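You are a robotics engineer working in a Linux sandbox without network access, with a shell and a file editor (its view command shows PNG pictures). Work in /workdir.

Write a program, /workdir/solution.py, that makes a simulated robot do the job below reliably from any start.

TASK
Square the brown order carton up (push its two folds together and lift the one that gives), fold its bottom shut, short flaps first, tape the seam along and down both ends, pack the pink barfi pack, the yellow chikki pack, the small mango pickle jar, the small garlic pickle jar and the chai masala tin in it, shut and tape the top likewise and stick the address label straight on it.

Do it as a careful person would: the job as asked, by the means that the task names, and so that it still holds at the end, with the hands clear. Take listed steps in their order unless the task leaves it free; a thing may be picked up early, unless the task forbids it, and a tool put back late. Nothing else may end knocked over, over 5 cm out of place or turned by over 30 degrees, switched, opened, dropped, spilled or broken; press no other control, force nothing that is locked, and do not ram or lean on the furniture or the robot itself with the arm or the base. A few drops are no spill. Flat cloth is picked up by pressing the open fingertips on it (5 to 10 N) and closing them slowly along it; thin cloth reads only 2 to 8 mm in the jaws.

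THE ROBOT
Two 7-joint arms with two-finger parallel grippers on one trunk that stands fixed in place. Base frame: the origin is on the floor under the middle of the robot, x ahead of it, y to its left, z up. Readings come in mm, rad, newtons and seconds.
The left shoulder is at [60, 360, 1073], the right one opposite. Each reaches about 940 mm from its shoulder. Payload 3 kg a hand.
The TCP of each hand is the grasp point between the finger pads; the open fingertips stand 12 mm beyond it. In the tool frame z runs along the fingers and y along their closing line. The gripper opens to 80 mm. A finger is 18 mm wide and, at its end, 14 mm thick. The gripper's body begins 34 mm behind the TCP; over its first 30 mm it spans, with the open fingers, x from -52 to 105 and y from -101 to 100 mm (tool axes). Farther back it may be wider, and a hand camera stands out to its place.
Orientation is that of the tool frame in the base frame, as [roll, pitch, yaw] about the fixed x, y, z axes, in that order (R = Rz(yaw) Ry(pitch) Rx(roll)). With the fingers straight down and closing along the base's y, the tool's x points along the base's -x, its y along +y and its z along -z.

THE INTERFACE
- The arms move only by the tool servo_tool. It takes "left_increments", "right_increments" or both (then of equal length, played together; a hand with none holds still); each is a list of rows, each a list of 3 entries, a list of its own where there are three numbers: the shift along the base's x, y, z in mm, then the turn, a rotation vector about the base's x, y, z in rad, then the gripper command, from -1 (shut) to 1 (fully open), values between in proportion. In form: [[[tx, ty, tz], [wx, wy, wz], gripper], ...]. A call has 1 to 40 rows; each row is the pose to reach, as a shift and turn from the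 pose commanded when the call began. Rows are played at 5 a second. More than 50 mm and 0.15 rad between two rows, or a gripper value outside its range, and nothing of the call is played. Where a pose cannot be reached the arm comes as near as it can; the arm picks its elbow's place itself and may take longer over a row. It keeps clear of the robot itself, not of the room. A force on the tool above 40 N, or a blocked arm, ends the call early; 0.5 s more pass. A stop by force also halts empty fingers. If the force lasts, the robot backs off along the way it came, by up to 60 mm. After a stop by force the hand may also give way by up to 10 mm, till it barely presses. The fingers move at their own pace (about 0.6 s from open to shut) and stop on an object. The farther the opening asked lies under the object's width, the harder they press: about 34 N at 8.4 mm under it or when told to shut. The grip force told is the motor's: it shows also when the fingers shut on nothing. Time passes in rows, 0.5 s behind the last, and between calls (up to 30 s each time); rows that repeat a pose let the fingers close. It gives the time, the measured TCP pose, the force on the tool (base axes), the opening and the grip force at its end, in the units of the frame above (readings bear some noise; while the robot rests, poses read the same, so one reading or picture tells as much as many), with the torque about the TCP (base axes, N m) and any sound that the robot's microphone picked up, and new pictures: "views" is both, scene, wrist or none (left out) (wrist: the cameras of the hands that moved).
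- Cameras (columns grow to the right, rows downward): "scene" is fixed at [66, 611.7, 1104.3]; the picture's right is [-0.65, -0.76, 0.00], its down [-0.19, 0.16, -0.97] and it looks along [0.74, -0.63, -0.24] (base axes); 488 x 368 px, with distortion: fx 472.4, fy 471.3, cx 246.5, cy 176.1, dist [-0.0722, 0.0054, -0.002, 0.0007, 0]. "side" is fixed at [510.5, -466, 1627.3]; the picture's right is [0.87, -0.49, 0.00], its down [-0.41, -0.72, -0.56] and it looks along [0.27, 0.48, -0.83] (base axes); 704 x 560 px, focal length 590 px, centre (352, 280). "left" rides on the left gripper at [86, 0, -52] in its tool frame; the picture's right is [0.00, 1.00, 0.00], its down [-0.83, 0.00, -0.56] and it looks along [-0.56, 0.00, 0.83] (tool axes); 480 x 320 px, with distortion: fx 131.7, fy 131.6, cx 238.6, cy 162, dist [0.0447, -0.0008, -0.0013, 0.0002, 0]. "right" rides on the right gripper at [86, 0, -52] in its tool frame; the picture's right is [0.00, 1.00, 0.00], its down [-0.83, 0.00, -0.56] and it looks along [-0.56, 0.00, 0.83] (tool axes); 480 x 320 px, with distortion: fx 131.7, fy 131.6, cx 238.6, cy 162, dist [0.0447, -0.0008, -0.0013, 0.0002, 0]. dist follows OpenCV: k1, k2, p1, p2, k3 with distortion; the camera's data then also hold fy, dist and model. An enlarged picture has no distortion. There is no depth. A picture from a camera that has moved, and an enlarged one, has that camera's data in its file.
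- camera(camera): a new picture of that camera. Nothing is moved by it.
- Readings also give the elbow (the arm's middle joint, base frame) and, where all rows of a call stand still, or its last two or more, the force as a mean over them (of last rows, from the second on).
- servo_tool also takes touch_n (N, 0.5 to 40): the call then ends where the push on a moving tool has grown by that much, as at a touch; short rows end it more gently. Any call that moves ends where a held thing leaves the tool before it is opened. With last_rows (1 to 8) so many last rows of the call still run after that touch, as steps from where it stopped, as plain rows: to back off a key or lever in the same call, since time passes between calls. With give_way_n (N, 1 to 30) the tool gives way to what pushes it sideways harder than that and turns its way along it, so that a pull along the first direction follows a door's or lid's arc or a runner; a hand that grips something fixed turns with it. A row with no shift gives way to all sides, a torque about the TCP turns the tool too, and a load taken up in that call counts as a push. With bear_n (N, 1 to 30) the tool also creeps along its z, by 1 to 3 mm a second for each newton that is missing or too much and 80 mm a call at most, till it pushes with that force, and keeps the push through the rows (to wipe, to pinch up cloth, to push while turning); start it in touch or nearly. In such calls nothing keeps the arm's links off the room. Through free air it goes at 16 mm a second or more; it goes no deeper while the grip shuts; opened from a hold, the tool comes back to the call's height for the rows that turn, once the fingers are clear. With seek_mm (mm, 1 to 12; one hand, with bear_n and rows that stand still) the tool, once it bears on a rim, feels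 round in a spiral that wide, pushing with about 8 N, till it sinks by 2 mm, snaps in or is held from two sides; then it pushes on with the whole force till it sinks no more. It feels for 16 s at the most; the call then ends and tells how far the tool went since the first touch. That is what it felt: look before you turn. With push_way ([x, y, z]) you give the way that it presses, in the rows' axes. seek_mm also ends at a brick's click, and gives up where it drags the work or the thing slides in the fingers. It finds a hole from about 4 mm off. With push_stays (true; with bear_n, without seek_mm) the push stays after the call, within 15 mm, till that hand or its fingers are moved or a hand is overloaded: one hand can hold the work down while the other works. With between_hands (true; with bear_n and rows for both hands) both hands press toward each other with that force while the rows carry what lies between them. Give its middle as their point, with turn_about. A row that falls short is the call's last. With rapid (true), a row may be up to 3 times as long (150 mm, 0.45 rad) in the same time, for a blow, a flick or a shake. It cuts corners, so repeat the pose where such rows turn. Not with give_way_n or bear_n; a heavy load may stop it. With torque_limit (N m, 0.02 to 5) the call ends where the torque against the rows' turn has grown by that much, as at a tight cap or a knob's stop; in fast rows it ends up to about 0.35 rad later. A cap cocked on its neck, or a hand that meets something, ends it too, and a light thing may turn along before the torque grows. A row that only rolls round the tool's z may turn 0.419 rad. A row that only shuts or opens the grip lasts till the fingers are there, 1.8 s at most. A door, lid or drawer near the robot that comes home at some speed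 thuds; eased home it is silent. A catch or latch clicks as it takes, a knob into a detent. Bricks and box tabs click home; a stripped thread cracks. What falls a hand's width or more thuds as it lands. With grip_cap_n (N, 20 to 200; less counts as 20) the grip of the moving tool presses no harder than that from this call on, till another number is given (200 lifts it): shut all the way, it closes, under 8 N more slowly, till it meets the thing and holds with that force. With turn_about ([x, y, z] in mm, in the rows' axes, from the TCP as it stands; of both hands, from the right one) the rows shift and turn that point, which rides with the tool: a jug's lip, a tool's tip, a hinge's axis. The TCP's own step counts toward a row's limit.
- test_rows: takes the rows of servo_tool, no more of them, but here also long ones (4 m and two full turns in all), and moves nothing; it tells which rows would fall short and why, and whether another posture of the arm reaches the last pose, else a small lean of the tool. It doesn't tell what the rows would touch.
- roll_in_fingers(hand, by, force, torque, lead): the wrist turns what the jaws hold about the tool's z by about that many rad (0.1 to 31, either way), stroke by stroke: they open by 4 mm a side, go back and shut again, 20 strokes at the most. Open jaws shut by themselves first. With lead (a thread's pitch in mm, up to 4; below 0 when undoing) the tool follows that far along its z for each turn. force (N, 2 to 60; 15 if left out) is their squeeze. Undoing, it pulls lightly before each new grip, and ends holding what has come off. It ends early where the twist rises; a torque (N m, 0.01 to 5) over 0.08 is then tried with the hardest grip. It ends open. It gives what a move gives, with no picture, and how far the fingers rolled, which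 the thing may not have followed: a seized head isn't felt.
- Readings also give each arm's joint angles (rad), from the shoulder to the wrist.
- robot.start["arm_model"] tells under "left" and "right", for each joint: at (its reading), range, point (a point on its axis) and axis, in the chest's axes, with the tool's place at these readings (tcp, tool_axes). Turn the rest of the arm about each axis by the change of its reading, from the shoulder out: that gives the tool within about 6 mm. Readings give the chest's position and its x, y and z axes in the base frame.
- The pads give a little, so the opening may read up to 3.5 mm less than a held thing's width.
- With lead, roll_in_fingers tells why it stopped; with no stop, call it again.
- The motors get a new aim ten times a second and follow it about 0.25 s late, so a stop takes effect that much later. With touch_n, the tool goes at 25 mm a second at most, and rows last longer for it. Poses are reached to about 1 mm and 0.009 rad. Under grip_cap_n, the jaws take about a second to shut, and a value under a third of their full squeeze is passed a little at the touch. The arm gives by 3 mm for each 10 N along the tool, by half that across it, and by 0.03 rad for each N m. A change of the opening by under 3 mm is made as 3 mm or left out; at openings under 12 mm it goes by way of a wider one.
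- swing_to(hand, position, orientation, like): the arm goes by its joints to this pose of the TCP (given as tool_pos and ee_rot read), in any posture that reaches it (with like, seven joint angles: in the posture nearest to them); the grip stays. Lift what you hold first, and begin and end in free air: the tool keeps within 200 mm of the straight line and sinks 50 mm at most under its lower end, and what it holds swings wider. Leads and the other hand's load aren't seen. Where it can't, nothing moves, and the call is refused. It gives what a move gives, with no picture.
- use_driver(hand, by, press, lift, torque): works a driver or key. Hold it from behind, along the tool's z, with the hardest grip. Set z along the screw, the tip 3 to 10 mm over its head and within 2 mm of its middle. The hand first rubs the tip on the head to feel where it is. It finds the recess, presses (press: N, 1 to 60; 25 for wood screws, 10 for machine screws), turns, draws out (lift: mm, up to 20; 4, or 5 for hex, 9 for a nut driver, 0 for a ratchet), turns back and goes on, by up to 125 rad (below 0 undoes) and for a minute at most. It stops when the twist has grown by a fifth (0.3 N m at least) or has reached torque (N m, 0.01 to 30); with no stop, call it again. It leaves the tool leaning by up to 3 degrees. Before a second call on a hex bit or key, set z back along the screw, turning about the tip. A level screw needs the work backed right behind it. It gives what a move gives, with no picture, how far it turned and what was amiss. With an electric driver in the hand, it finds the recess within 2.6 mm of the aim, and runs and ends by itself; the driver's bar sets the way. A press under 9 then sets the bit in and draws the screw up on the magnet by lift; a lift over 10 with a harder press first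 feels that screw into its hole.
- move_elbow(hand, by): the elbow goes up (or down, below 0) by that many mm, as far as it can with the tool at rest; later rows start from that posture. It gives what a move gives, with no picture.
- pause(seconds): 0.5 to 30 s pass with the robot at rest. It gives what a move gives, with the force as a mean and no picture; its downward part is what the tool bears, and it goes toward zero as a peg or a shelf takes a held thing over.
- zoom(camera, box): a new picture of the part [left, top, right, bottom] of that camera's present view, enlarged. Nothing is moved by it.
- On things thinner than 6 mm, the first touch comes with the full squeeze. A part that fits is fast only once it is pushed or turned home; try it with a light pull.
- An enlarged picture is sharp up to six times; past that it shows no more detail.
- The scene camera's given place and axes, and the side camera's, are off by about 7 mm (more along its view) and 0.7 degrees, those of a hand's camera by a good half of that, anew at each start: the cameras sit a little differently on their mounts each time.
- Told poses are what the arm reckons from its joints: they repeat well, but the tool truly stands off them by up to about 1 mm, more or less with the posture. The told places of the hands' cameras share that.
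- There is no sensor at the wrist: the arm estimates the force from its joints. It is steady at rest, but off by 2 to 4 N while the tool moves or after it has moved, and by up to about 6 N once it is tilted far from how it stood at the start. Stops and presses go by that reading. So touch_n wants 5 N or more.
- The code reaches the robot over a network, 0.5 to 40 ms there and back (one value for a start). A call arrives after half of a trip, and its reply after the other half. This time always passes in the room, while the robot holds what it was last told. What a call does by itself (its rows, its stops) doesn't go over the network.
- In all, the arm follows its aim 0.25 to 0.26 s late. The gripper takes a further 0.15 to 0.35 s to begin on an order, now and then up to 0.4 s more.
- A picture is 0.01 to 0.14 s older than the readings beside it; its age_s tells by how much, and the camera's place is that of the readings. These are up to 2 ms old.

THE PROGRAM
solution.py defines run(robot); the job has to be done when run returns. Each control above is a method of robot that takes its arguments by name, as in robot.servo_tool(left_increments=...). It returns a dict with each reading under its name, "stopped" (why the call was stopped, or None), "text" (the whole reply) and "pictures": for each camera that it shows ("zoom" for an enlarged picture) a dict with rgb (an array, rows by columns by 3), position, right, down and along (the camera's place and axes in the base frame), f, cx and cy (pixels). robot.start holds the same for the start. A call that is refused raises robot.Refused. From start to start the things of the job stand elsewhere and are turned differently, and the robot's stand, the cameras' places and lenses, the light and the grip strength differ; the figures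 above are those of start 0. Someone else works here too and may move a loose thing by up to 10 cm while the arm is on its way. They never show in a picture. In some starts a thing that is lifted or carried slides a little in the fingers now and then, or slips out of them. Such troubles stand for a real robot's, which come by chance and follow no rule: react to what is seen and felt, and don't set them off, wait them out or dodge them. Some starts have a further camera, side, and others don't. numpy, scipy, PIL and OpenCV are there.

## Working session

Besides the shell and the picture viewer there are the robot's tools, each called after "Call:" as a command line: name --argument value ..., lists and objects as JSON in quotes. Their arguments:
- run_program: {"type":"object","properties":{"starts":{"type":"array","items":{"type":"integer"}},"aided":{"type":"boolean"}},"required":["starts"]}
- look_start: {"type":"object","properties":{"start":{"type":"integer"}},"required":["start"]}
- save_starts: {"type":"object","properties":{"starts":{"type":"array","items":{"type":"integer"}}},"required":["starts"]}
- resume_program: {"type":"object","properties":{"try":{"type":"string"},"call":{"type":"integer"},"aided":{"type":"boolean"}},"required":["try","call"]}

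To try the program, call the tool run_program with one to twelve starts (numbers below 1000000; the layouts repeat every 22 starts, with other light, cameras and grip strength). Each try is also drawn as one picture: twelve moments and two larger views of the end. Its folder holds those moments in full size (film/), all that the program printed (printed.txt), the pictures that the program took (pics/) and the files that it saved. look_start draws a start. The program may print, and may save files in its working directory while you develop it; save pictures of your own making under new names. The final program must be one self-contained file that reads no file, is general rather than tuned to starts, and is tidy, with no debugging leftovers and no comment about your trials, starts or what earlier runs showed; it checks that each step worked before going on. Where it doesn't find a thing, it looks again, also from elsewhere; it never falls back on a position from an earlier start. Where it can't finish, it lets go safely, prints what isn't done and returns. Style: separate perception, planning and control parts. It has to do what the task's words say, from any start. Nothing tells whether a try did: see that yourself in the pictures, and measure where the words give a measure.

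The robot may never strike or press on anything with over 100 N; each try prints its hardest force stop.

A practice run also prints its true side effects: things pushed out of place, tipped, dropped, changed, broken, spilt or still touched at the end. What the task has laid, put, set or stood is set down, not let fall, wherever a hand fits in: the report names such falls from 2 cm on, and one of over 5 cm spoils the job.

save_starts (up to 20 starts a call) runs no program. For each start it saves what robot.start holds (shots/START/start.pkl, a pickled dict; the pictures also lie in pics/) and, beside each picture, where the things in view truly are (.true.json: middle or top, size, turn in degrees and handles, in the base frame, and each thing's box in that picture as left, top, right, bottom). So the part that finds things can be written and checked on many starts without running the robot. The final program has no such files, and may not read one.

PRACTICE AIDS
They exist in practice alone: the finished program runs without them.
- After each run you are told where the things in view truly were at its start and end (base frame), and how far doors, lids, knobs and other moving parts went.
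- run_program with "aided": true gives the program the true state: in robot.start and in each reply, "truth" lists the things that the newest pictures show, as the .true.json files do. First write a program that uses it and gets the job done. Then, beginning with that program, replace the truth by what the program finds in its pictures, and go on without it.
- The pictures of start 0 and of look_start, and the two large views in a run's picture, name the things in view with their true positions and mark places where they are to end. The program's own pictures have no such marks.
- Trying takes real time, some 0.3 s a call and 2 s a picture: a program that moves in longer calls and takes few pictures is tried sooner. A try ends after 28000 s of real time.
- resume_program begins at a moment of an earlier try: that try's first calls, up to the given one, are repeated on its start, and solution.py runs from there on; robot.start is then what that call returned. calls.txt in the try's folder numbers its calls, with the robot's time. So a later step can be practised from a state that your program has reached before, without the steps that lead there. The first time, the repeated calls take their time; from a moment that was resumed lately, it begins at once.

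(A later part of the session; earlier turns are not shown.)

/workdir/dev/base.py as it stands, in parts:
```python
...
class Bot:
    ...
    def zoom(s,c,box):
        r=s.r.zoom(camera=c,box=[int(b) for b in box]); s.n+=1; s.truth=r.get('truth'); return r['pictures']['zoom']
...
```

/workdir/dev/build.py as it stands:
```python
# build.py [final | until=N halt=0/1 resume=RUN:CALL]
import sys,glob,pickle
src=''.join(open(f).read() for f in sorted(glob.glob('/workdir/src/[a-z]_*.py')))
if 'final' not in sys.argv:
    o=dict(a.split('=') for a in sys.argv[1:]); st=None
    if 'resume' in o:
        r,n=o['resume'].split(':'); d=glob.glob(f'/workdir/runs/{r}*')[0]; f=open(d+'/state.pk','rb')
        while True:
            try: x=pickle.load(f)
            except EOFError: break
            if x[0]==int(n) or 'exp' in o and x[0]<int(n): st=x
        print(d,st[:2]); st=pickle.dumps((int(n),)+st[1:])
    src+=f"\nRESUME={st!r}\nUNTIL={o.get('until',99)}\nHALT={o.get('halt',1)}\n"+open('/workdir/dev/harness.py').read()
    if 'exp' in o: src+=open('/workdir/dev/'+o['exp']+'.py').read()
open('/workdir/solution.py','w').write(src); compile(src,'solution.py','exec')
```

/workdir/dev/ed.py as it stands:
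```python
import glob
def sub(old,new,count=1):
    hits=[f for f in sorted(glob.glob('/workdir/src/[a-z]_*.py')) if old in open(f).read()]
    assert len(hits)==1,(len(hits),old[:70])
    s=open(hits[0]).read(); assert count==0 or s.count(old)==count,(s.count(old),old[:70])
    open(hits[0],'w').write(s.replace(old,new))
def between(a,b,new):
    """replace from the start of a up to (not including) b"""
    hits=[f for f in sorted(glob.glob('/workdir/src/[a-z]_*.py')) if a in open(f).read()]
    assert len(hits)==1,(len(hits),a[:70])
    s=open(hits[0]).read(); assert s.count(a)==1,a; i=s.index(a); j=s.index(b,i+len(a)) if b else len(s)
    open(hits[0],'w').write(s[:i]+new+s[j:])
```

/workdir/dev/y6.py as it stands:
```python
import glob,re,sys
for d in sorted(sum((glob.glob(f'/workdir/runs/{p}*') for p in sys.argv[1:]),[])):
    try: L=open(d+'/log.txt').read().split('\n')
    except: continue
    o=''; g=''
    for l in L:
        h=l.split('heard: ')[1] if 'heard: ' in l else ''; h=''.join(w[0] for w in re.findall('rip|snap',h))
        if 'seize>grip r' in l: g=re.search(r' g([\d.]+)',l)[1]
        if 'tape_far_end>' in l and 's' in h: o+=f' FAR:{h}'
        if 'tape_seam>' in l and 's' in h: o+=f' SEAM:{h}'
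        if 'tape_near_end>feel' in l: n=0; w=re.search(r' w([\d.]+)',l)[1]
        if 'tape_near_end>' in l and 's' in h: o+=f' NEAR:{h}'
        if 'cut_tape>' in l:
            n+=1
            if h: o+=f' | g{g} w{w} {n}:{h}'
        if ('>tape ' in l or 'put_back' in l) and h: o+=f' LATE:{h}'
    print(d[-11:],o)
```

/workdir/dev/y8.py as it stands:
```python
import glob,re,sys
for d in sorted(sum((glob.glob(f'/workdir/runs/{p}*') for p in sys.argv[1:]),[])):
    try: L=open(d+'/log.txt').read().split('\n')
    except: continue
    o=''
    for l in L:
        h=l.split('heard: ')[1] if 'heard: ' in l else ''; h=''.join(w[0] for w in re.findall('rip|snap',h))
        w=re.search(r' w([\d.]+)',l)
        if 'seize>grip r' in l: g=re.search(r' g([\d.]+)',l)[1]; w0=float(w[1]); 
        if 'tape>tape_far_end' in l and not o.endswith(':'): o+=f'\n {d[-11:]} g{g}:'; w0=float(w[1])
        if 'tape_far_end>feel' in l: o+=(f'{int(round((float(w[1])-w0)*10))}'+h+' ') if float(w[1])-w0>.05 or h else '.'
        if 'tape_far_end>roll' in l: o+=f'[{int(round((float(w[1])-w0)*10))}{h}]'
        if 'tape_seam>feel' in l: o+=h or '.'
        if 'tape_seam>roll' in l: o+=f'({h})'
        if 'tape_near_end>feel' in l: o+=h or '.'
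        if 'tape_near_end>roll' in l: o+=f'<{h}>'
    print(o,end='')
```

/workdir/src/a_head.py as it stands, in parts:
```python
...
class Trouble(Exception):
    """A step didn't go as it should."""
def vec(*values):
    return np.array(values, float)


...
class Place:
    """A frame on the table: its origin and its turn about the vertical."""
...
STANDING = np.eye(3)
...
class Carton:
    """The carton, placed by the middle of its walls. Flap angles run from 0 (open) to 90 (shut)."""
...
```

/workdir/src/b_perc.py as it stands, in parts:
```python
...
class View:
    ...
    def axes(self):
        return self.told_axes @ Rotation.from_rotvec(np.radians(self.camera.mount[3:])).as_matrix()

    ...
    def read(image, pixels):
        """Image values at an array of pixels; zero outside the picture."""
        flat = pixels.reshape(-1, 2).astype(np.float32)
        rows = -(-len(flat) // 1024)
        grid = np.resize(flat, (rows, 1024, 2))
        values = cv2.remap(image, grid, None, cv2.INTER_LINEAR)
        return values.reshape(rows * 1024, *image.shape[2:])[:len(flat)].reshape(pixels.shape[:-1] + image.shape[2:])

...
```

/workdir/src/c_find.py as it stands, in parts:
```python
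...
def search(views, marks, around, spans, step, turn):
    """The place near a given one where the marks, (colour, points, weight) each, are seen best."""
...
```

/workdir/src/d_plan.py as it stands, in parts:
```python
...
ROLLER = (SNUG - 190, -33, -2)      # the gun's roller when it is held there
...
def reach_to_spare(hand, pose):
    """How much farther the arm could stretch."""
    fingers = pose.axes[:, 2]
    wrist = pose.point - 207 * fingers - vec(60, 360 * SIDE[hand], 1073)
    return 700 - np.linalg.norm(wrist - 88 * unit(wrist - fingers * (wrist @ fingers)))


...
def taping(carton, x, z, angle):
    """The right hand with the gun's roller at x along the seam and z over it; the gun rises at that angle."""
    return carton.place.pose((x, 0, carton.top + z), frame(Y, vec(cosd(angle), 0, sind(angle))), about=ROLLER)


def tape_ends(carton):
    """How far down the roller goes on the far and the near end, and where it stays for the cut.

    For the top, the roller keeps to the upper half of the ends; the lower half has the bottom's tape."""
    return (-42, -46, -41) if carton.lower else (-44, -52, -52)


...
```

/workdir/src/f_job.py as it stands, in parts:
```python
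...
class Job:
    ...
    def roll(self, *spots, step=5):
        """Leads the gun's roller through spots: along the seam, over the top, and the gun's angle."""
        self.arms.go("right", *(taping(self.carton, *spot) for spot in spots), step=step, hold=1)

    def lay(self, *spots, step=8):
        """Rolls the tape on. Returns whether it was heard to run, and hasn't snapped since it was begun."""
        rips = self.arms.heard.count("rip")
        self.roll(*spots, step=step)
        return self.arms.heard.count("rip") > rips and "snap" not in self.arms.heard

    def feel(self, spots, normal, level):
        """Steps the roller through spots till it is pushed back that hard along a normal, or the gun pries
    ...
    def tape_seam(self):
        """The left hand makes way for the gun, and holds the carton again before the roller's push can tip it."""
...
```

```bash
cd /workdir/dev; sed -i "s/if 'tape_seam>roll' in l/if 'tape_seam>roll' in l or 'lay>roll' in l/" y8.py; python3 y8.py 111 | cut -c1-130; echo; python3 y6.py 111; python3 - <<'E'
import cv2,glob,numpy as np
ims=[]
for r in sorted(glob.glob('/workdir/runs/111*')):
    fs=sorted(glob.glob(f'{r}/pics/*zoom.png'))
    row=[cv2.resize(cv2.imread(f),(240,240),interpolation=cv2.INTER_AREA) for f in fs]
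    for im in row: cv2.putText(im,r[-7:],(3,14),0,.5,(0,255,255),1)
    ims.append(np.vstack(row))
cv2.imwrite('/tmp/a.png',np.hstack(ims))
E
```

```text
 111_start34 g24.9:...2 2r 4 8 [10r][2].r..(rr)(rrr)(rr)<>...r(r)<>
 111_start34 g24.5:...2 2r 4 [8r][2]...r.(rr)(rrr)(rr)<>....(rr)<>
 111_start40 g21.0:....0r 2 4 7 [9r][0]..r.(rr)(rrr)(rr)<>..r(r)<>
 111_start40 g21.2:....0r 2 7 [9r][0]...r.(rr)(rrr)(rr)<>..r.(r)<>
 111_start46 g24.4:....0r 3 3 [6r][0]...r(rr)(rrr)(rr)<>...r(r)<>
 111_start46 g23.8:....0r 3 6 [9rr][0]...r.(rr)(rrr)(rr)<>..r(r)<>
 111_start47 g29.1:...0r 1 4 7 [10r][0]..r.(rr)(rrr)(rr)<>...r(r)<>
 111_start47 g29.3:....0r 1 [4r][0]....r.(rr)(rrr)(rr)<>...r(r)<>
 111_start52 g24.9:...2 2r 2 7 [8r][2]..r..(rr)(rrr)(rr)<>...r(r)<>
 111_start52 g24.9:...2 2r 3 5 [8r][2]..r..(rr)(rrr)(rr)<>...r(r)<>
 111_start53 g24.2:...3 3r 3 6 [11rr][3].r..(rr)(rrr)(rr)<>..r(r)<>
 111_start53 g23.6:...3 3r 3 8 [11r][3]...r.(rr)(rrr)(rr)<>...(rr)<>
 111_start54 g39.1:....0r 3 [3r][0]...r.(rr)(rrr)(rr)<>....r(r)<>
 111_start54 g39.4:....0r [3r][0]...r..(rr)(rrr)(rr)<>...r(r)<>
 111_start55 g23.7:...2 2r 3 5 8 [11r][2].r..(rr)(rrr)(rr)<>..r(r)<>
 111_start55 g24.0:...2 2r 3 7 [8r][2]...r.(rr)(rrr)(rr)<>...r(r)<>

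111_start34  | g24.9 w22.0 3:s | g24.5 w21.8 4:s
111_start40  | g21.0 w22.1 4:s | g21.2 w22.1 1:srsrsr LATE:s
111_start46  | g24.4 w22.0 3:s | g23.8 w22.0 4:s
111_start47  | g29.1 w21.9 3:s | g29.3 w21.9 3:s
111_start52  | g24.9 w21.9 4:s | g24.9 w21.9 4:s
111_start53  | g24.2 w22.1 4:s | g23.6 w21.8 4:s
111_start54  | g39.1 w21.8 4:s | g39.4 w21.8 4:s
111_start55  | g23.7 w22.1 3:s | g24.0 w21.9 3:s
```

View /tmp/a.png

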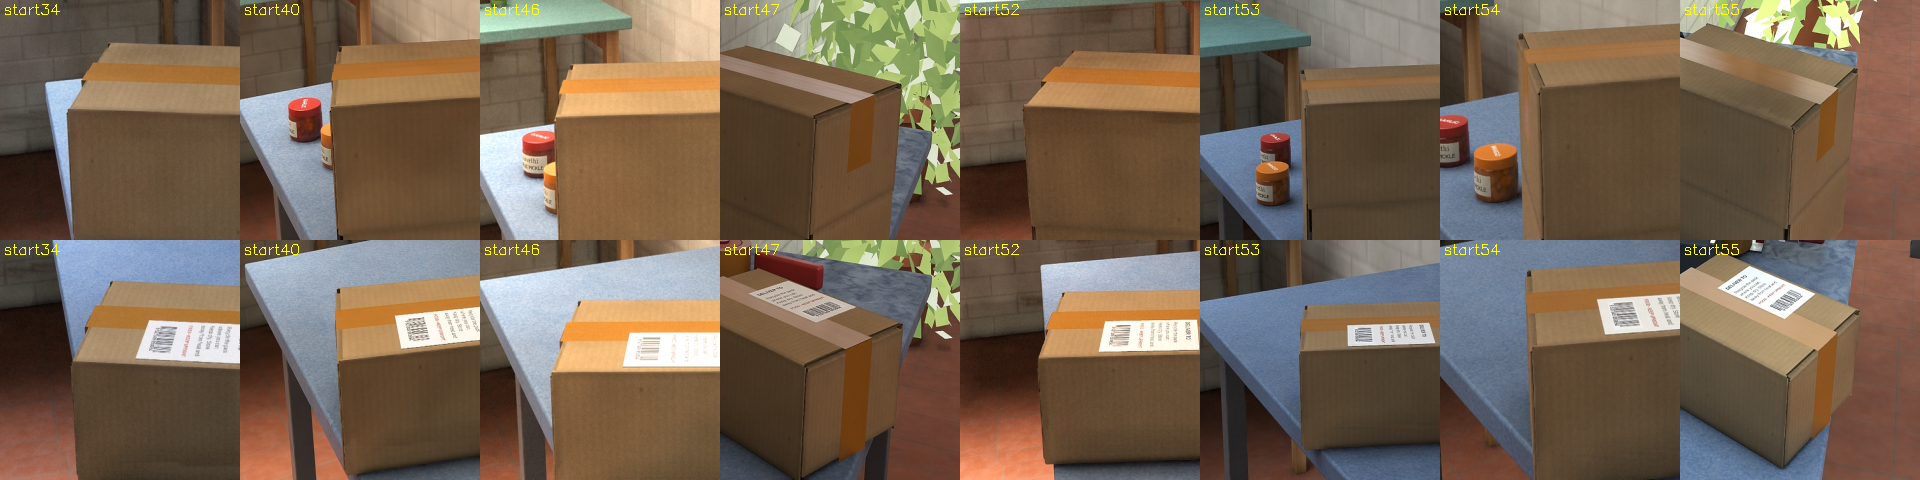

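```bash
cd /workdir/dev; for s in 40 53 54; do grep -n "== 17" -A90 ../runs/111_start$s/log.txt | grep "tape_near_end\|cut_tape\|lay>" | tail -9 | cut -d' ' -f3- | cut -c1-170; echo; done
```

```text
tape_near_end>roll r[389.9  74.8 901.5] F[-0.7 -0.1 -0.9] w22.1 M[-0.18, 0.34, -0.46] 
tape_near_end>feel r[392.   73.4 901.3] F[ 0.1  0.  -1.1] w22.1 M[-0.12, 0.38, -0.4] 
tape_near_end>feel r[395.4  71.7 901.6] F[-0.1  0.  -1. ] w22.1 M[-0.15, 0.42, -0.35] 
tape_near_end>feel r[396.4  71.7 901.7] F[-1.8  0.2 -1.2] w22.1 M[-0.04, 0.43, -0.49] heard: rip
tape_near_end>feel r[396.4  71.4 901.5] F[-4.1  1.1 -0.9] w22.1 M[0.0, 0.46, -0.53] 
lay>roll r[398.2  71.2 867.7] F[-6.1  1.  -1.1] w22.1 M[0.05, 0.65, -0.54] heard: rip
cut_tape>roll r[429.6  56.9 918.6] F[-3.2  0.9 -1.1] w22.8 M[0.04, 0.63, -0.58] heard: snap, rip, snap, rip, snap, rip
cut_tape>roll r[448.7  48.1 937.4] F[-1.5  1.4 -2.9] w22.8 M[0.17, 0.64, -0.41] 
tape_near_end>roll r[394.4  72.5 935.3] F[ 1.1 -0.2 -2.4] w22.8 M[0.15, 0.36, -0.36] 

tape_near_end>feel r[395.3  68.7 901.9] F[ 3.6  1.1 -3.8] w21.8 M[-0.29, -0.21, 0.46] 
tape_near_end>feel r[399.   67.9 901.4] F[ 1.8  0.6 -4. ] w21.8 M[-0.28, -0.21, 0.37] 
tape_near_end>feel r[399.1  67.1 901.9] F[-0.3  2.1 -3.2] w21.8 M[-0.22, -0.06, 0.31] 
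lay>roll r[400.3  66.9 867.5] F[-1.2  1.5 -2.9] w21.8 M[-0.15, 0.02, 0.5] heard: rip, rip
cut_tape>roll r[431.1  52.7 918.3] F[-0.3  2.3 -4.8] w22.6 M[-0.1, 0.17, 0.15] 
cut_tape>roll r[450.9  44.2 937.3] F[ 0.7  2.6 -5.4] w22.6 M[-0.17, -0.04, 0.23] 
cut_tape>roll r[464.4  38.5 948. ] F[ 0.   1.7 -4.6] w22.6 M[-0.17, 0.04, 0.22] 
cut_tape>roll r[468.1  36.2 951.5] F[-0.3  3.4 -4.2] w22.6 M[-0.02, 0.1, 0.32] heard: snap
tape_near_end>roll r[398.   67.7 935.6] F[ 3.   0.9 -4.1] w22.6 M[-0.1, -0.27, 0.31] 

tape_near_end>feel r[397.   70.9 902.4] F[ 0.9  1.4 -5.4] w21.8 M[0.22, -0.01, 0.07] 
tape_near_end>feel r[398.4  70.6 902.8] F[-0.4  2.1 -5.9] w21.8 M[0.37, 0.07, 0.01] 
tape_near_end>feel r[398.9  70.  902.6] F[-3.3  3.2 -5.6] w21.8 M[0.44, 0.19, 0.07] heard: rip
lay>roll r[399.8  69.9 868.2] F[-3.9  3.3 -5. ] w21.8 M[0.5, 0.35, 0.17] heard: rip
cut_tape>roll r[429.8  56.2 919.2] F[-4.7  2.7 -7.3] w22.1 M[0.61, 0.57, -0.1] 
cut_tape>roll r[449.1  47.5 937.4] F[-6.   3.7 -4.6] w22.1 M[0.38, 0.64, -0.27] 
cut_tape>roll r[462.5  41.  948.3] F[-3.8  3.4 -4.7] w22.1 M[0.45, 0.77, 0.02] 
cut_tape>roll r[466.6  39.4 952.3] F[-3.5  2.4 -6.2] w22.1 M[0.61, 0.65, 0.06] heard: snap
tape_near_end>roll r[396.6  71.7 936. ] F[-0.7  1.3 -3.4] w22.1 M[0.19, 0.04, 0.07] 
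```

```bash
cd /workdir/dev; python3 - <<'E'
from ed import *
sub('(-42, -46, -41) if carton.lower','(-42, -46, -38) if carton.lower')
E
grep -h "== 17" ../runs/111_start40/log.txt ../runs/111_start54/log.txt;  python3 build.py until=18 resume=111_start40:$(grep "== 17" ../runs/111_start40/log.txt | sed 's/.*#\([0-9]*\).*/\1/')
```

```text
== 17 tape the top #419 t1000
== 17 tape the top #441 t1040
/workdir/runs/111_start40 (419, 17)
```

Call:
resume_program --try "111_start40" --call 419

```text
start 40: the program ran to its end; ended at 1138 s after 63 calls; force stops 0; side effects: none; picture: runs/112_start40/film.png
truly, at the start (base frame, mm): brown order carton middle [721.0, 49.0, 742.0], turned -96.0 degrees; pink barfi pack middle [762.0, 328.0, 758.0], turned -18.0 degrees; brown order carton inside top [676.0, 54.0, 828.0], turned -96.0 degrees; yellow chikki pack middle [885.0, 264.0, 755.0], turned 29.0 degrees; small mango pickle jar middle [636.0, 245.0, 761.0], turned -109.0 degrees; small garlic pickle jar middle [616.0, 360.0, 761.0], turned -112.0 degrees; chai masala tin middle [735.0, 230.0, 761.0], turned -99.0 degrees; address label middle [895.0, -228.0, 815.0], turned -109.0 degrees; brown order carton back bottom flap middle [611.0, -110.0, 752.0], turned to 0.0 degrees (shut 90.0, open 0.0); brown order carton right bottom flap middle [611.0, -146.0, 745.0], turned to -0.0 degrees (shut 90.0, open 0.0); brown order carton back wall middle [704.0, -120.0, 752.0], turned to 178.0 degrees (shut 90.0, open 0.0); brown order carton right wall middle [701.0, -155.0, 745.0], turned to 2.0 degrees (shut 90.0, open 0.0); brown order carton front bottom flap middle [627.0, 59.0, 742.0], turned to 0.0 degrees (shut 90.0, open 0.0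); brown order carton left bottom flap middle [635.0, 93.0, 749.0], turned to 0.0 degrees (shut 90.0, open 0.0); brown order carton back top flap middle [797.0, -129.0, 752.0], turned to 0.0 degrees (shut 90.0, open 0.0); brown order carton right top flap middle [790.0, -163.0, 745.0], turned to -0.0 degrees (shut 90.0, open 0.0)
truly, at the end (base frame, mm): brown order carton middle [629.0, -133.0, 792.0], turned 156.0 degrees; pink barfi pack middle [760.0, -64.0, 765.0], turned -114.0 degrees; brown order carton inside top [665.0, -54.0, 748.0], turned 156.0 degrees; yellow chikki pack middle [676.0, -27.0, 758.0], turned -114.0 degrees; small mango pickle jar middle [594.0, 11.0, 769.0], turned 140.0 degrees; small garlic pickle jar middle [644.0, -97.0, 765.0], turned 134.0 degrees; chai masala tin middle [569.0, -43.0, 768.0], turned -33.0 degrees; address label middle [895.0, -228.0, 815.0], turned -109.0 degrees; red tape gun middle [813.0, -463.0, 769.0], turned 6.0 degrees; brown order carton back wall middle [700.0, 25.0, 792.0], turned to 90.3 degrees (shut 90.0, open 0.0); brown order carton back top flap middle [682.0, -14.0, 843.0], turned to 90.3 degrees (shut 90.0, open 0.0); label feeder middle [920.0, -236.0, 777.0], turned -109.0 degrees; brown order carton left top flap middle [736.0, -86.0, 839.0], turned to 90.0 degrees (shut 90.0, open 0.0); brown order carton back bottom flap middle [682.0, -14.0, 742.0], turned to 90.0 degrees (shut 90.0, open 0.0); brown order carton right top flap middle [593.0, -21.0, 839.0], turned to 90.0 degrees (shut 90.0, open 0.0); brown order carton left wall middle [776.0, -104.0, 792.0], turned to 89.7 degrees (shut 90.0, open 0.0)
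truly, parts that move: brown order carton back bottom flap turns from 90 (shut) to 0 (open) degrees: 0 at the start, -0.1 to 90.3 on the way, 90 at the end; brown order carton right bottom flap turns from 90 (shut) to 0 (open) degrees: -0 at the start, -0 to 115.7 on the way, 89.8 at the end; brown order carton back wall turns from 90 (shut) to 0 (open) degrees: 178 at the start, 47.5 to 178 on the way, 90.3 at the end; brown order carton right wall turns from 90 (shut) to 0 (open) degrees: 2 at the start, 2 to 132.5 on the way, 89.7 at the end; brown order carton front bottom flap turns from 90 (shut) to 0 (open) degrees: 0 at the start, 0 to 90.3 on the way, 90 at the end; brown order carton left bottom flap turns from 90 (shut) to 0 (open) degrees: 0 at the start, 0 to 115.8 on the way, 89.7 at the end; brown order carton back top flap turns from 90 (shut) to 0 (open) degrees: 0 at the start, -1.1 to 90.3 on the way, 90.3 at the end; brown order carton right top flap turns from 90 (shut) to 0 (open) degrees: -0 at the start, -1.2 to 114.5 on the way, 90 at the end
TROUBLE tape the top 482 the tape didn't run on in one piece
```

```bash
cd /workdir/dev; grep "tape_\|cut_tape\|lay>" ../runs/112_start40/log.txt | cut -d' ' -f3- | cut -c1-170; grep "== 17" -A200 ../runs/111_start40/log.txt | grep "tape_far\|tape_seam" | cut -d' ' -f3- | cut -c1-170 | head -18
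```

```text
tape>tape_far_end r[ 779.5 -268.3 1071.8] F[ 0.6 -1.5 -2.4] w22.1 M[-0.17, 0.12, -0.35] 
tape>tape_far_end r[ 875.8 -147.8  952.3] F[ 0.5 -0.2 -1.9] w22.1 M[-0.14, 0.07, -0.45] 
tape_far_end>feel r[ 875.9 -147.   951.8] F[ 0.9 -0.2 -2.1] w22.1 M[-0.06, 0.11, -0.34] 
tape_far_end>feel r[ 871.9 -145.   952.3] F[-0.6 -0.9 -3.1] w22.1 M[-0.04, 0.2, -0.48] 
tape_far_end>feel r[ 869.1 -143.8  952.2] F[-0.9 -0.8 -2.1] w22.1 M[-0.06, 0.16, -0.51] 
tape_far_end>feel r[ 866.8 -143.3  952.1] F[ 1.7 -0.4 -2.8] w22.1 M[-0.11, -0.2, -0.57] 
tape_far_end>feel r[ 864.6 -142.8  951.8] F[ 3.  -2.  -2.4] w22.1 M[-0.21, -0.4, -0.49] heard: rip
tape_far_end>feel r[ 861.5 -141.6  951.9] F[ 2.6 -1.9 -2.6] w22.3 M[-0.25, -0.44, -0.46] 
tape_far_end>feel r[ 858.8 -140.2  951.1] F[ 2.8 -1.3 -2.4] w22.8 M[-0.33, -0.38, -0.42] 
tape_far_end>roll r[ 857.  -139.3  983.8] F[ 2.1 -2.8 -1.4] w23.0 M[-0.3, -0.23, -0.43] 
tape_far_end>roll r[ 811.8 -117.9 1032.2] F[ 0.8 -2.1 -1.8] w22.1 M[-0.19, 0.23, -0.29] 
tape_seam>feel r[ 811.2 -117.8 1029. ] F[ 0.  -1.3 -1.8] w22.1 M[-0.11, 0.2, -0.33] 
tape_seam>feel r[ 811.  -118.2 1024. ] F[ 0.4 -0.6 -1.8] w22.1 M[0.01, 0.15, -0.35] 
tape_seam>feel r[ 812.  -117.7 1023.9] F[ 0.7 -0.7  1.3] w22.1 M[0.13, 0.26, -0.34] heard: snap, rip
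tape_seam>feel r[ 811.7 -117.7 1023.8] F[ 1.3 -1.   4.1] w22.1 M[0.09, 0.3, -0.35] 
tape_seam>feel r[ 811.6 -117.7 1023.7] F[ 1.4 -1.2  5.6] w22.1 M[0.1, 0.35, -0.34] 
tape_seam>feel r[ 812.  -117.8 1023.4] F[ 0.9 -1.   9.3] w22.1 M[0.05, 0.45, -0.42] 
lay>roll r[ 738.5  -84.  1022.7] F[ 1.2 -1.8 11.2] w22.1 M[0.0, 0.6, -0.46] heard: rip, rip
tape_seam>release_seam l[671.7 164.2 939.1] F[ 0.   0.1 -2.2] w80.0 
lay>roll r[ 575.2   -9.3 1019.9] F[ 1.8 -0.8 10.9] w22.1 M[-0.58, -0.33, -0.41] heard: rip, rip, rip
tape>tape_seam l[716.5  -4.1 896.9] F[-1.4  0.9 -1.1] w80.0 
tape_seam>hold_down l[715.8  -4.3 863.5] F[-1.   0.1 -1.1] w80.0 
lay>roll r[ 507.9   20.9 1017.1] F[ 0.8 -0.7  9.5] w22.1 M[-0.55, -0.44, -0.55] heard: rip, rip
tape_near_end>roll r[390.3  75.4 902. ] F[ 0.3  0.9 -1.2] w22.1 M[-0.11, 0.39, -0.46] 
tape_near_end>feel r[391.3  74.  901.6] F[ 0.1  1.5 -1.1] w22.1 M[-0.09, 0.41, -0.46] 
tape_near_end>feel r[395.4  71.9 902. ] F[ 0.3 -0.4 -1.6] w22.1 M[-0.05, 0.44, -0.43] 
tape_near_end>feel r[396.6  71.9 901.6] F[ 0.4 -1.  -1.6] w22.1 M[-0.11, 0.47, -0.39] 
tape_near_end>feel r[397.4  71.4 902.5] F[-1.5 -0.1 -1.3] w22.1 M[-0.05, 0.6, -0.39] 
tape_near_end>feel r[398.2  71.5 901.7] F[-4.1  1.1 -1.1] w22.1 M[0.01, 0.71, -0.58] heard: rip
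lay>roll r[399.6  69.9 867.6] F[-3.6  2.8 -2.4] w22.1 M[0.19, 0.62, -0.43] heard: rip
cut_tape>roll r[430.9  55.8 921.1] F[-0.6  0.5 -2.9] w22.8 M[0.09, 0.47, -0.46] 
cut_tape>roll r[450.4  47.7 940.4] F[-1.2 -0.1 -3.4] w22.8 M[0.21, 0.48, -0.35] 
cut_tape>roll r[463.3  41.1 951.7] F[-2.5  0.3 -1.1] w22.8 M[-0.02, 0.58, -0.51] heard: snap
tape_near_end>roll r[394.5  73.  935.8] F[-1.1 -0.6 -1.5] w22.8 M[-0.09, 0.35, -0.5] 
tape>tape_far_end r[ 780.3 -268.  1072.4] F[ 0.3 -1.8 -2.1] w22.1 M[-0.06, 0.16, -0.43] 
tape>tape_far_end r[ 875.7 -146.9  951.6] F[ 0.7  0.2 -2.4] w22.1 M[-0.1, 0.16, -0.41] 
tape_far_end>feel r[ 875.7 -146.8  951.5] F[ 1.  -0.1 -2.1] w22.1 M[-0.15, 0.17, -0.39] 
tape_far_end>feel r[ 871.7 -145.1  952.3] F[ 1.   0.4 -2.2] w22.1 M[-0.08, 0.18, -0.42] 
tape_far_end>feel r[ 869.3 -143.7  952.1] F[ 1.2 -0.9 -2.2] w22.1 M[-0.12, 0.14, -0.28] 
tape_far_end>feel r[ 867.5 -142.7  952.3] F[ 3.2 -1.9 -1.7] w22.1 M[-0.33, -0.2, -0.23] 
tape_far_end>feel r[ 864.9 -141.9  952.2] F[ 3.5 -2.9 -0.7] w22.1 M[-0.42, -0.28, -0.27] heard: rip
tape_far_end>feel r[ 861.9 -141.   952.5] F[ 3.  -3.2 -1.7] w22.3 M[-0.33, -0.36, -0.23] 
tape_far_end>feel r[ 859.  -139.6  952.2] F[ 3.6 -2.6 -1.5] w22.8 M[-0.32, -0.4, -0.33] 
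tape_far_end>roll r[ 857.1 -138.1  984.7] F[ 2.9 -2.9 -1.9] w23.0 M[-0.33, -0.47, -0.51] heard: rip
tape_far_end>roll r[ 811.7 -117.2 1031.8] F[ 1.9 -0.6 -2.9] w22.1 M[0.0, 0.22, -0.21] 
tape_seam>feel r[ 811.3 -117.7 1028.7] F[ 1.9 -0.3 -1.9] w22.1 M[-0.06, 0.23, -0.25] 
tape_seam>feel r[ 811.7 -117.  1024.2] F[ 2.4 -0.9 -1.6] w22.1 M[-0.12, 0.28, -0.13] 
tape_seam>feel r[ 812.  -117.4 1023.9] F[ 1.6 -0.7  1.3] w22.1 M[0.05, 0.34, -0.29] 
tape_seam>feel r[ 811.6 -117.3 1023.8] F[ 2.2 -0.8  4.5] w22.1 M[0.03, 0.37, -0.3] heard: rip
tape_seam>feel r[ 811.8 -117.3 1023.5] F[ 2.2 -1.2  8.2] w22.1 M[-0.05, 0.44, -0.28] 
tape_seam>release_seam l[672.2 164.1 938.8] F[-1.7  0.  -0.7] w80.0 
tape>tape_seam l[715.3  -4.2 896.5] F[-0.6  0.8 -1.1] w80.0 
```

```bash
cd /workdir; sed -n 281,305p src/d_plan.py; python3 - <<'E'
import sys; sys.path.insert(0,'/workdir')
src=''.join(open(f).read() for f in sorted(__import__('glob').glob('/workdir/src/[a-z]_*.py'))); exec(src)
import glob,re
P=[]
for d in glob.glob('/workdir/runs/111*')+glob.glob('/workdir/runs/109*'):
    L=open(d+'/log.txt').read()
    for step,low in((6,0),(17,90)):
        m=re.search(rf'== {step} .*?find_carton  -> \(([-\d.]+),([-\d.]+),([-\d.]+)\)',L,re.S)
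        if m:
            c=Carton(Place(*map(float,m.groups())),STANDING,lower=low); c.upper[:]=90
            P.append([low]+[round(reach_to_spare('right',taping(c,146,-43,a))) for a in (70,65,60,55)])
P=np.array(P)
for low in(0,90): print(low,P[P[:,0]==low].min(0),P[P[:,0]==low].max(0))
for a in (70,65,60,55):
    p=taping(c,130,-43,a); r=p.axes@vec(*ROLLER); print(a,c.place.axes.T@r)
E
```

```text
def plan_work_place(upright, things):
    """A place where the carton can be taped and turned over and, if upright, packed."""
    def room_at(place):
        carton = Carton(place, STANDING, lower=90 * upright)
        stations = [{"right": taping(carton, 144, -55, 70)}, {"right": on_short_flap(carton, FAR, 0)}][:1 + upright]
        if upright:
            stations += [{"left": carton.place.pose((35, -LANE, 30), CAMERA_LEFT)}]
            before = Carton(place, ON_END, upper=np.full(4, 90))
        else:
            before = replace(carton, upper=np.full(4, 90))
        return min(room(stations, things), turn_room(before, before.place, FLIP_GRIPS[upright], things),
                   clearance(footprint(carton, place), things) - 15)

    best = Place(670, -62, -20)
    return choose(places(best.x + np.arange(-20, 11, 5), best.y + np.arange(-32, 17, 8), (-24, -20), best), room_at)


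def grip_height(thing):
    """The fingers reach a little way down the sides of one of the goods, and past the axis of a jar that lies."""
    height, rolls = thing.size[2], len(thing.shape[0]) > 8 and not thing.is_round
    return (height / 2 - 6 if rolls else max(height - 18, height / 2)) + TIPS[2]


def grasping(thing, place, turn, pitch=0, offset=0):
    """The left hand about one of the goods at a place: turned about the vertical, then pitched away from the robot."""
0 [  0  19   7  -4 -15] [ 0 28 16  5 -6]
90 [ 90  15   3  -9 -20] [90 43 31 19  8]
70 [ -88.81126071   -2.         -147.52138818]
65 [-101.33064321   -2.         -139.21961337]
60 [-113.07883832   -2.         -129.85829324]
55 [-123.9664352    -2.         -119.50867309]
```

```bash
cd /workdir/dev; python3 - <<'E'
from ed import *
between('''        arms.heard = ""
        felt = self.feel''','''    def tape_seam(self):''','''        felt = self.feel([(x, low, 70) for x in (146, *range(141, 112, -3))], X, 5.8)[0]
        # The flatter the gun, the harder a weak grip can press its roller on.
        for x, angle in ((felt - 2, 70), (felt - 4, 66), (felt - 6, 63)):
            self.roll((x, low, angle))
            arms.heard = ""
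            if self.lay((x, -10, angle), (x + 3, -4, angle), step=5):
                break
            self.roll((146, -4, 70), (146, low, 70), step=10)
        else:
            raise Trouble("the tape didn't take on the far end")
        self.roll((133, 4, 72), (131, 12, 75), (123, 15, 80), (116, 20, 85))

''')
E
python3 build.py until=18 resume=111_start40:419
```

```text
/workdir/runs/111_start40 (419, 17)
```

Call:
resume_program --try "111_start40" --call 419

```text
start 40: the program ran to its end; ended at 1143 s after 66 calls; force stops 0; side effects: none; picture: runs/113_start40/film.png
truly, at the start (base frame, mm): brown order carton middle [721.0, 49.0, 742.0], turned -96.0 degrees; pink barfi pack middle [762.0, 328.0, 758.0], turned -18.0 degrees; brown order carton inside top [676.0, 54.0, 828.0], turned -96.0 degrees; yellow chikki pack middle [885.0, 264.0, 755.0], turned 29.0 degrees; small mango pickle jar middle [636.0, 245.0, 761.0], turned -109.0 degrees; small garlic pickle jar middle [616.0, 360.0, 761.0], turned -112.0 degrees; chai masala tin middle [735.0, 230.0, 761.0], turned -99.0 degrees; address label middle [895.0, -228.0, 815.0], turned -109.0 degrees; brown order carton back bottom flap middle [611.0, -110.0, 752.0], turned to 0.0 degrees (shut 90.0, open 0.0); brown order carton right bottom flap middle [611.0, -146.0, 745.0], turned to -0.0 degrees (shut 90.0, open 0.0); brown order carton back wall middle [704.0, -120.0, 752.0], turned to 178.0 degrees (shut 90.0, open 0.0); brown order carton right wall middle [701.0, -155.0, 745.0], turned to 2.0 degrees (shut 90.0, open 0.0); brown order carton front bottom flap middle [627.0, 59.0, 742.0], turned to 0.0 degrees (shut 90.0, open 0.0); brown order carton left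 bottom flap middle [635.0, 93.0, 749.0], turned to 0.0 degrees (shut 90.0, open 0.0); brown order carton back top flap middle [797.0, -129.0, 752.0], turned to 0.0 degrees (shut 90.0, open 0.0); brown order carton right top flap middle [790.0, -163.0, 745.0], turned to -0.0 degrees (shut 90.0, open 0.0)
truly, at the end (base frame, mm): brown order carton middle [629.0, -134.0, 792.0], turned 156.0 degrees; small garlic pickle jar middle [644.0, -97.0, 765.0], turned 134.0 degrees; address label middle [895.0, -228.0, 815.0], turned -109.0 degrees; brown order carton front top flap middle [647.0, -94.0, 843.0], turned to 90.2 degrees (shut 90.0, open 0.0); brown order carton back top flap middle [682.0, -14.0, 843.0], turned to 90.3 degrees (shut 90.0, open 0.0); brown order carton right top flap middle [593.0, -22.0, 839.0], turned to 90.0 degrees (shut 90.0, open 0.0); brown order carton left top flap middle [736.0, -87.0, 839.0], turned to 90.0 degrees (shut 90.0, open 0.0); brown order carton back wall middle [700.0, 25.0, 792.0], turned to 90.3 degrees (shut 90.0, open 0.0); brown order carton right wall middle [554.0, -4.0, 792.0], turned to 89.7 degrees (shut 90.0, open 0.0); brown order carton left wall middle [776.0, -104.0, 792.0], turned to 89.7 degrees (shut 90.0, open 0.0); brown order carton front bottom flap middle [647.0, -94.0, 742.0], turned to 90.0 degrees (shut 90.0, open 0.0); label feeder middle [920.0, -236.0, 777.0], turned -109.0 degrees; red tape gun middle [815.0, -463.0, 769.0], turned 6.0 degrees
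truly, parts that move: brown order carton back bottom flap turns from 90 (shut) to 0 (open) degrees: 0 at the start, 0 to 0 on the way, 0 at the end; brown order carton right bottom flap turns from 90 (shut) to 0 (open) degrees: -0 at the start, -0 to -0 on the way, -0 at the end; brown order carton back wall turns from 90 (shut) to 0 (open) degrees: 178 at the start, 90.3 to 178 on the way, 90.3 at the end; brown order carton right wall turns from 90 (shut) to 0 (open) degrees: 2 at the start, 2 to 89.7 on the way, 89.7 at the end; brown order carton front bottom flap turns from 90 (shut) to 0 (open) degrees: 0 at the start, 0 to 90 on the way, 90 at the end; brown order carton left bottom flap turns from 90 (shut) to 0 (open) degrees: 0 at the start, 0 to 0 on the way, 0 at the end; brown order carton back top flap turns from 90 (shut) to 0 (open) degrees: 0 at the start, 0 to 90.3 on the way, 90.3 at the end; brown order carton right top flap turns from 90 (shut) to 0 (open) degrees: -0 at the start, -0 to 90 on the way, 90 at the end
```

```bash
cd /workdir/dev; grep "tape_\|cut_tape\|lay>" ../runs/113_start40/log.txt | cut -d' ' -f3- | cut -c1-170 | head -28 | tail -23; python3 y6.py 113
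```

```text
tape_far_end>feel r[ 867.  -142.5  952.3] F[ 1.9 -1.2 -2.5] w22.1 M[-0.15, -0.27, -0.53] 
tape_far_end>feel r[ 864.8 -141.8  952.6] F[ 2.6 -2.5 -2.2] w22.1 M[-0.18, -0.35, -0.46] heard: rip
tape_far_end>feel r[ 862.2 -140.3  952.5] F[ 2.4 -2.8 -2. ] w22.3 M[-0.26, -0.41, -0.39] 
tape_far_end>feel r[ 859.4 -139.9  952.5] F[ 3.6 -2.2 -1.6] w22.5 M[-0.42, -0.47, -0.39] 
tape_far_end>feel r[ 856.8 -138.9  952.3] F[ 3.8 -1.6 -2.1] w23.0 M[-0.38, -0.56, -0.42] 
tape_far_end>roll r[ 854.6 -138.1  952.6] F[ 3.8 -2.6 -1.5] w23.0 M[-0.42, -0.6, -0.36] 
lay>roll r[ 857.  -137.3  990.4] F[ 1.5 -0.6 -1.2] w23.2 M[-0.16, -0.04, -0.49] heard: rip
tape_far_end>roll r[ 811.4 -116.8 1031.5] F[ 1.1  0.1 -2.4] w22.1 M[0.01, 0.12, -0.37] 
tape_seam>feel r[ 811.6 -117.4 1028.7] F[-0.1  0.5 -1.5] w22.1 M[-0.06, 0.2, -0.44] 
tape_seam>feel r[ 811.9 -116.6 1025.3] F[-0.6 -0.3  0.5] w22.1 M[-0.03, 0.26, -0.51] 
tape_seam>feel r[ 811.5 -116.5 1024.9] F[-0.2 -0.2  4.5] w22.1 M[-0.04, 0.35, -0.53] heard: rip
tape_seam>feel r[ 812.3 -116.9 1024.5] F[ 0.3 -0.3  6.7] w22.1 M[-0.09, 0.45, -0.42] 
lay>roll r[ 738.2  -83.7 1024.2] F[ 1.3 -2.4  8.2] w22.1 M[-0.09, 0.48, -0.26] heard: rip, rip
tape_seam>release_seam l[671.4 164.1 938.8] F[-0.5 -0.6 -1.1] w80.0 
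lay>roll r[ 575.1   -8.8 1022. ] F[ 1.3 -2.   7.4] w22.3 M[-0.46, -0.1, -0.3] heard: rip, rip, rip
tape>tape_seam l[716.5  -3.9 897.1] F[-0.5 -0.5 -1. ] w80.0 
tape_seam>hold_down l[715.9  -4.5 863.5] F[-0.6 -0.3  0.2] w80.0 
lay>roll r[ 507.3   21.6 1018.7] F[1.6 0.4 5.9] w22.3 M[-0.22, -0.22, -0.37] heard: rip, rip
tape_near_end>roll r[389.4  74.6 901.6] F[-0.3 -0.3 -1.1] w22.1 M[-0.04, 0.38, -0.39] 
tape_near_end>feel r[391.6  73.7 901.8] F[-1.2 -0.9 -0.9] w22.1 M[-0.13, 0.43, -0.53] 
tape_near_end>feel r[395.1  72.2 901.6] F[-0.8  0.6  0.7] w22.1 M[-0.31, 0.47, -0.52] 
tape_near_end>feel r[395.8  72.1 901.5] F[-3.4  1.3  0.5] w22.1 M[-0.17, 0.52, -0.57] 
tape_near_end>feel r[396.7  72.1 901.8] F[-6.   1.6  0.1] w22.1 M[-0.04, 0.58, -0.62] heard: rip
113_start40  | g21.2 w22.1 3:s
```

```bash
cd /workdir/dev; sed -i 's/((felt - 2, 70), (felt - 4, 66), (felt - 6, 63))/((felt + 16, 70), (felt + 16, 66), (felt - 6, 63))/' ../solution.py; grep -c "felt + 16" ../solution.py
```

```text
1
```

Call:
resume_program --try "111_start40" --call 419

```text
start 40: the program ran to its end; ended at 1072 s after 37 calls; force stops 0; side effects: order carton back top is still touched; order carton front top is still touched; order tape gun is still touched; picture: runs/114_start40/film.png
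truly, at the start (base frame, mm): brown order carton middle [721.0, 49.0, 742.0], turned -96.0 degrees; pink barfi pack middle [762.0, 328.0, 758.0], turned -18.0 degrees; brown order carton inside top [676.0, 54.0, 828.0], turned -96.0 degrees; yellow chikki pack middle [885.0, 264.0, 755.0], turned 29.0 degrees; small mango pickle jar middle [636.0, 245.0, 761.0], turned -109.0 degrees; small garlic pickle jar middle [616.0, 360.0, 761.0], turned -112.0 degrees; chai masala tin middle [735.0, 230.0, 761.0], turned -99.0 degrees; address label middle [895.0, -228.0, 815.0], turned -109.0 degrees; brown order carton back bottom flap middle [611.0, -110.0, 752.0], turned to 0.0 degrees (shut 90.0, open 0.0); brown order carton right bottom flap middle [611.0, -146.0, 745.0], turned to -0.0 degrees (shut 90.0, open 0.0); brown order carton back wall middle [704.0, -120.0, 752.0], turned to 178.0 degrees (shut 90.0, open 0.0); brown order carton right wall middle [701.0, -155.0, 745.0], turned to 2.0 degrees (shut 90.0, open 0.0); brown order carton front bottom flap middle [627.0, 59.0, 742.0], turned to 0.0 degrees (shut 90.0, open 0.0); brown order carton left bottom flap middle [635.0, 93.0, 749.0], turned to 0.0 degrees (shut 90.0, open 0.0); brown order carton back top flap middle [797.0, -129.0, 752.0], turned to 0.0 degrees (shut 90.0, open 0.0); brown order carton right top flap middle [790.0, -163.0, 745.0], turned to -0.0 degrees (shut 90.0, open 0.0)
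truly, at the end (base frame, mm): brown order carton middle [627.0, -133.0, 792.0], turned 156.0 degrees; small garlic pickle jar middle [643.0, -96.0, 765.0], turned 133.0 degrees; address label middle [895.0, -228.0, 815.0], turned -109.0 degrees; brown order carton right top flap middle [591.0, -21.0, 839.0], turned to 90.0 degrees (shut 90.0, open 0.0); red tape gun middle [881.0, -151.0, 916.0], turned 152.0 degrees; brown order carton right wall middle [552.0, -3.0, 792.0], turned to 89.6 degrees (shut 90.0, open 0.0); brown order carton back top flap middle [680.0, -13.0, 843.0], turned to 90.3 degrees (shut 90.0, open 0.0); brown order carton front top flap middle [645.0, -93.0, 843.0], turned to 90.3 degrees (shut 90.0, open 0.0); brown order carton back wall middle [698.0, 26.0, 792.0], turned to 90.4 degrees (shut 90.0, open 0.0); brown order carton front bottom flap middle [645.0, -93.0, 742.0], turned to 90.0 degrees (shut 90.0, open 0.0); brown order carton left top flap middle [734.0, -86.0, 839.0], turned to 90.0 degrees (shut 90.0, open 0.0); brown order carton left wall middle [774.0, -103.0, 792.0], turned to 89.6 degrees (shut 90.0, open 0.0); label feeder middle [920.0, -236.0, 777.0], turned -109.0 degrees; leaflet middle [1117.0, -90.0, 873.0], turned -93.0 degrees
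truly, parts that move: brown order carton back bottom flap turns from 90 (shut) to 0 (open) degrees: 0 at the start, 0 to 0 on the way, 0 at the end; brown order carton right bottom flap turns from 90 (shut) to 0 (open) degrees: -0 at the start, -0 to -0 on the way, -0 at the end; brown order carton back wall turns from 90 (shut) to 0 (open) degrees: 178 at the start, 90.4 to 178 on the way, 90.4 at the end; brown order carton right wall turns from 90 (shut) to 0 (open) degrees: 2 at the start, 2 to 89.6 on the way, 89.6 at the end; brown order carton front bottom flap turns from 90 (shut) to 0 (open) degrees: 0 at the start, 0 to 90 on the way, 90 at the end; brown order carton left bottom flap turns from 90 (shut) to 0 (open) degrees: 0 at the start, 0 to 0 on the way, 0 at the end; brown order carton back top flap turns from 90 (shut) to 0 (open) degrees: 0 at the start, 0 to 90.3 on the way, 90.3 at the end; brown order carton right top flap turns from 90 (shut) to 0 (open) degrees: -0 at the start, -0 to 90 on the way, 90 at the end
TROUBLE tape the top 456 the tape didn't take on the far end
```

```bash
cd /workdir/dev; grep "tape_\|cut_tape\|lay>" ../runs/114_start40/log.txt | cut -d' ' -f3- | cut -c1-170 | head -26 | tail -20; python3 y6.py 114
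```

```text
tape>tape_far_end r[ 780.9 -267.8 1072.5] F[ 0.1 -1.6 -1.8] w22.1 M[-0.19, 0.2, -0.38] 
tape>tape_far_end r[ 876.8 -146.1  952.2] F[-0.4 -1.5 -1.4] w22.1 M[-0.1, 0.19, -0.37] 
tape_far_end>feel r[ 876.4 -146.   951.7] F[-0.5 -1.2 -2.6] w22.1 M[-0.03, 0.05, -0.5] 
tape_far_end>feel r[ 872.  -144.1  952.2] F[-1.  -1.1 -1.7] w22.1 M[-0.15, 0.16, -0.46] 
tape_far_end>feel r[ 869.3 -143.1  952. ] F[-0.1 -0.6 -2.3] w22.1 M[-0.14, 0.05, -0.45] 
tape_far_end>feel r[ 867.4 -142.6  952.1] F[ 2.6 -0.9 -2.3] w22.1 M[-0.32, -0.29, -0.48] 
tape_far_end>feel r[ 865.  -141.7  952.6] F[ 3.  -3.5 -2.1] w22.1 M[-0.4, -0.34, -0.22] heard: rip
tape_far_end>feel r[ 862.1 -141.   952.7] F[ 3.4 -2.3 -1.2] w22.3 M[-0.38, -0.43, -0.37] 
tape_far_end>feel r[ 859.5 -139.8  952.2] F[ 3.6 -1.9 -2.2] w22.8 M[-0.39, -0.52, -0.22] 
tape_far_end>roll r[ 873.  -144.7  951.5] F[ 0.3 -0.8 -2.2] w22.1 M[-0.12, 0.15, -0.4] 
lay>roll r[ 875.8 -145.9  989.4] F[-0.5  0.1 -2.9] w22.1 M[-0.02, 0.1, -0.65] 
tape_far_end>roll r[ 876.9 -146.5  951.8] F[ 0.1 -0.7 -2.8] w22.1 M[-0.08, 0.07, -0.42] 
tape_far_end>roll r[ 881.9 -148.6  944.9] F[ 0.3 -1.9 -1.5] w22.1 M[-0.26, 0.13, -0.32] 
lay>roll r[ 884.7 -149.7  983.5] F[ 0.9 -1.1 -3.1] w22.1 M[-0.04, 0.09, -0.39] 
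tape_far_end>roll r[ 876.3 -146.4  952. ] F[-1.8 -1.4 -1.6] w22.1 M[-0.16, 0.11, -0.52] 
tape_far_end>roll r[ 870.4 -145.4  940.6] F[ 3.8 -3.7 -2.4] w23.7 M[-0.29, -0.52, -0.31] heard: snap, rip
lay>roll r[ 871.7 -143.8  978.2] F[ 1.2 -2.2 -2.7] w23.7 M[-0.14, -0.11, -0.36] heard: snap, rip, rip
tape_far_end>roll r[ 876.8 -146.7  951.6] F[-0.5 -1.  -2.1] w22.1 M[-0.18, 0.1, -0.52] 
114_start40  FAR:sr
```

```bash
cd /workdir/dev; python3 - <<'E'
from ed import *
sub('''        # The flatter the gun, the harder a weak grip can press its roller on.
        for x, angle in ((felt - 2, 70), (felt - 4, 66), (felt - 6, 63)):
            self.roll((x, low, angle))
''','''        # The flatter the gun, the harder a weak grip can press its roller on, and the more the roller sags.
        for x, z, angle in ((felt - 2, low, 70), (felt - 3, low + 3, 66), (felt - 4, low + 6, 62)):
            self.roll((x, z, angle))
''')
E
python3 build.py until=18 resume=111_start40:419;  sed -i 's/((felt - 2, low, 70), (felt - 3, low + 3, 66),/((felt + 16, low, 70), (felt +16, low + 3, 66),/' ../solution.py; grep -c "felt + 16" ../solution.py
```

```text
/workdir/runs/111_start40 (419, 17)
1
```

Call:
resume_program --try "111_start40" --call 419

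```text
start 40: the program ran to its end; ended at 1152 s after 70 calls; force stops 0; side effects: none; picture: runs/115_start40/film.png
truly, at the start (base frame, mm): brown order carton middle [721.0, 49.0, 742.0], turned -96.0 degrees; pink barfi pack middle [762.0, 328.0, 758.0], turned -18.0 degrees; brown order carton inside top [676.0, 54.0, 828.0], turned -96.0 degrees; yellow chikki pack middle [885.0, 264.0, 755.0], turned 29.0 degrees; small mango pickle jar middle [636.0, 245.0, 761.0], turned -109.0 degrees; small garlic pickle jar middle [616.0, 360.0, 761.0], turned -112.0 degrees; chai masala tin middle [735.0, 230.0, 761.0], turned -99.0 degrees; address label middle [895.0, -228.0, 815.0], turned -109.0 degrees; brown order carton back bottom flap middle [611.0, -110.0, 752.0], turned to 0.0 degrees (shut 90.0, open 0.0); brown order carton right bottom flap middle [611.0, -146.0, 745.0], turned to -0.0 degrees (shut 90.0, open 0.0); brown order carton back wall middle [704.0, -120.0, 752.0], turned to 178.0 degrees (shut 90.0, open 0.0); brown order carton right wall middle [701.0, -155.0, 745.0], turned to 2.0 degrees (shut 90.0, open 0.0); brown order carton front bottom flap middle [627.0, 59.0, 742.0], turned to 0.0 degrees (shut 90.0, open 0.0); brown order carton left bottom flap middle [635.0, 93.0, 749.0], turned to 0.0 degrees (shut 90.0, open 0.0); brown order carton back top flap middle [797.0, -129.0, 752.0], turned to 0.0 degrees (shut 90.0, open 0.0); brown order carton right top flap middle [790.0, -163.0, 745.0], turned to -0.0 degrees (shut 90.0, open 0.0)
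truly, at the end (base frame, mm): brown order carton middle [629.0, -133.0, 792.0], turned 156.0 degrees; small garlic pickle jar middle [644.0, -97.0, 765.0], turned 134.0 degrees; address label middle [895.0, -228.0, 815.0], turned -109.0 degrees; brown order carton front top flap middle [647.0, -94.0, 843.0], turned to 90.2 degrees (shut 90.0, open 0.0); brown order carton back top flap middle [682.0, -14.0, 843.0], turned to 90.3 degrees (shut 90.0, open 0.0); brown order carton right top flap middle [593.0, -21.0, 839.0], turned to 90.0 degrees (shut 90.0, open 0.0); brown order carton left top flap middle [736.0, -86.0, 839.0], turned to 90.0 degrees (shut 90.0, open 0.0); brown order carton back wall middle [700.0, 25.0, 792.0], turned to 90.3 degrees (shut 90.0, open 0.0); brown order carton right wall middle [553.0, -4.0, 792.0], turned to 89.7 degrees (shut 90.0, open 0.0); brown order carton left wall middle [776.0, -104.0, 792.0], turned to 89.7 degrees (shut 90.0, open 0.0); brown order carton front bottom flap middle [647.0, -94.0, 742.0], turned to 90.0 degrees (shut 90.0, open 0.0); label feeder middle [920.0, -236.0, 777.0], turned -109.0 degrees; red tape gun middle [816.0, -463.0, 769.0], turned 6.0 degrees
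truly, parts that move: brown order carton back bottom flap turns from 90 (shut) to 0 (open) degrees: 0 at the start, 0 to 0 on the way, 0 at the end; brown order carton right bottom flap turns from 90 (shut) to 0 (open) degrees: -0 at the start, -0 to -0 on the way, -0 at the end; brown order carton back wall turns from 90 (shut) to 0 (open) degrees: 178 at the start, 90.3 to 178 on the way, 90.3 at the end; brown order carton right wall turns from 90 (shut) to 0 (open) degrees: 2 at the start, 2 to 89.7 on the way, 89.7 at the end; brown order carton front bottom flap turns from 90 (shut) to 0 (open) degrees: 0 at the start, 0 to 90 on the way, 90 at the end; brown order carton left bottom flap turns from 90 (shut) to 0 (open) degrees: 0 at the start, 0 to 0 on the way, 0 at the end; brown order carton back top flap turns from 90 (shut) to 0 (open) degrees: 0 at the start, 0 to 90.3 on the way, 90.3 at the end; brown order carton right top flap turns from 90 (shut) to 0 (open) degrees: -0 at the start, -0 to 90 on the way, 90 at the end
```

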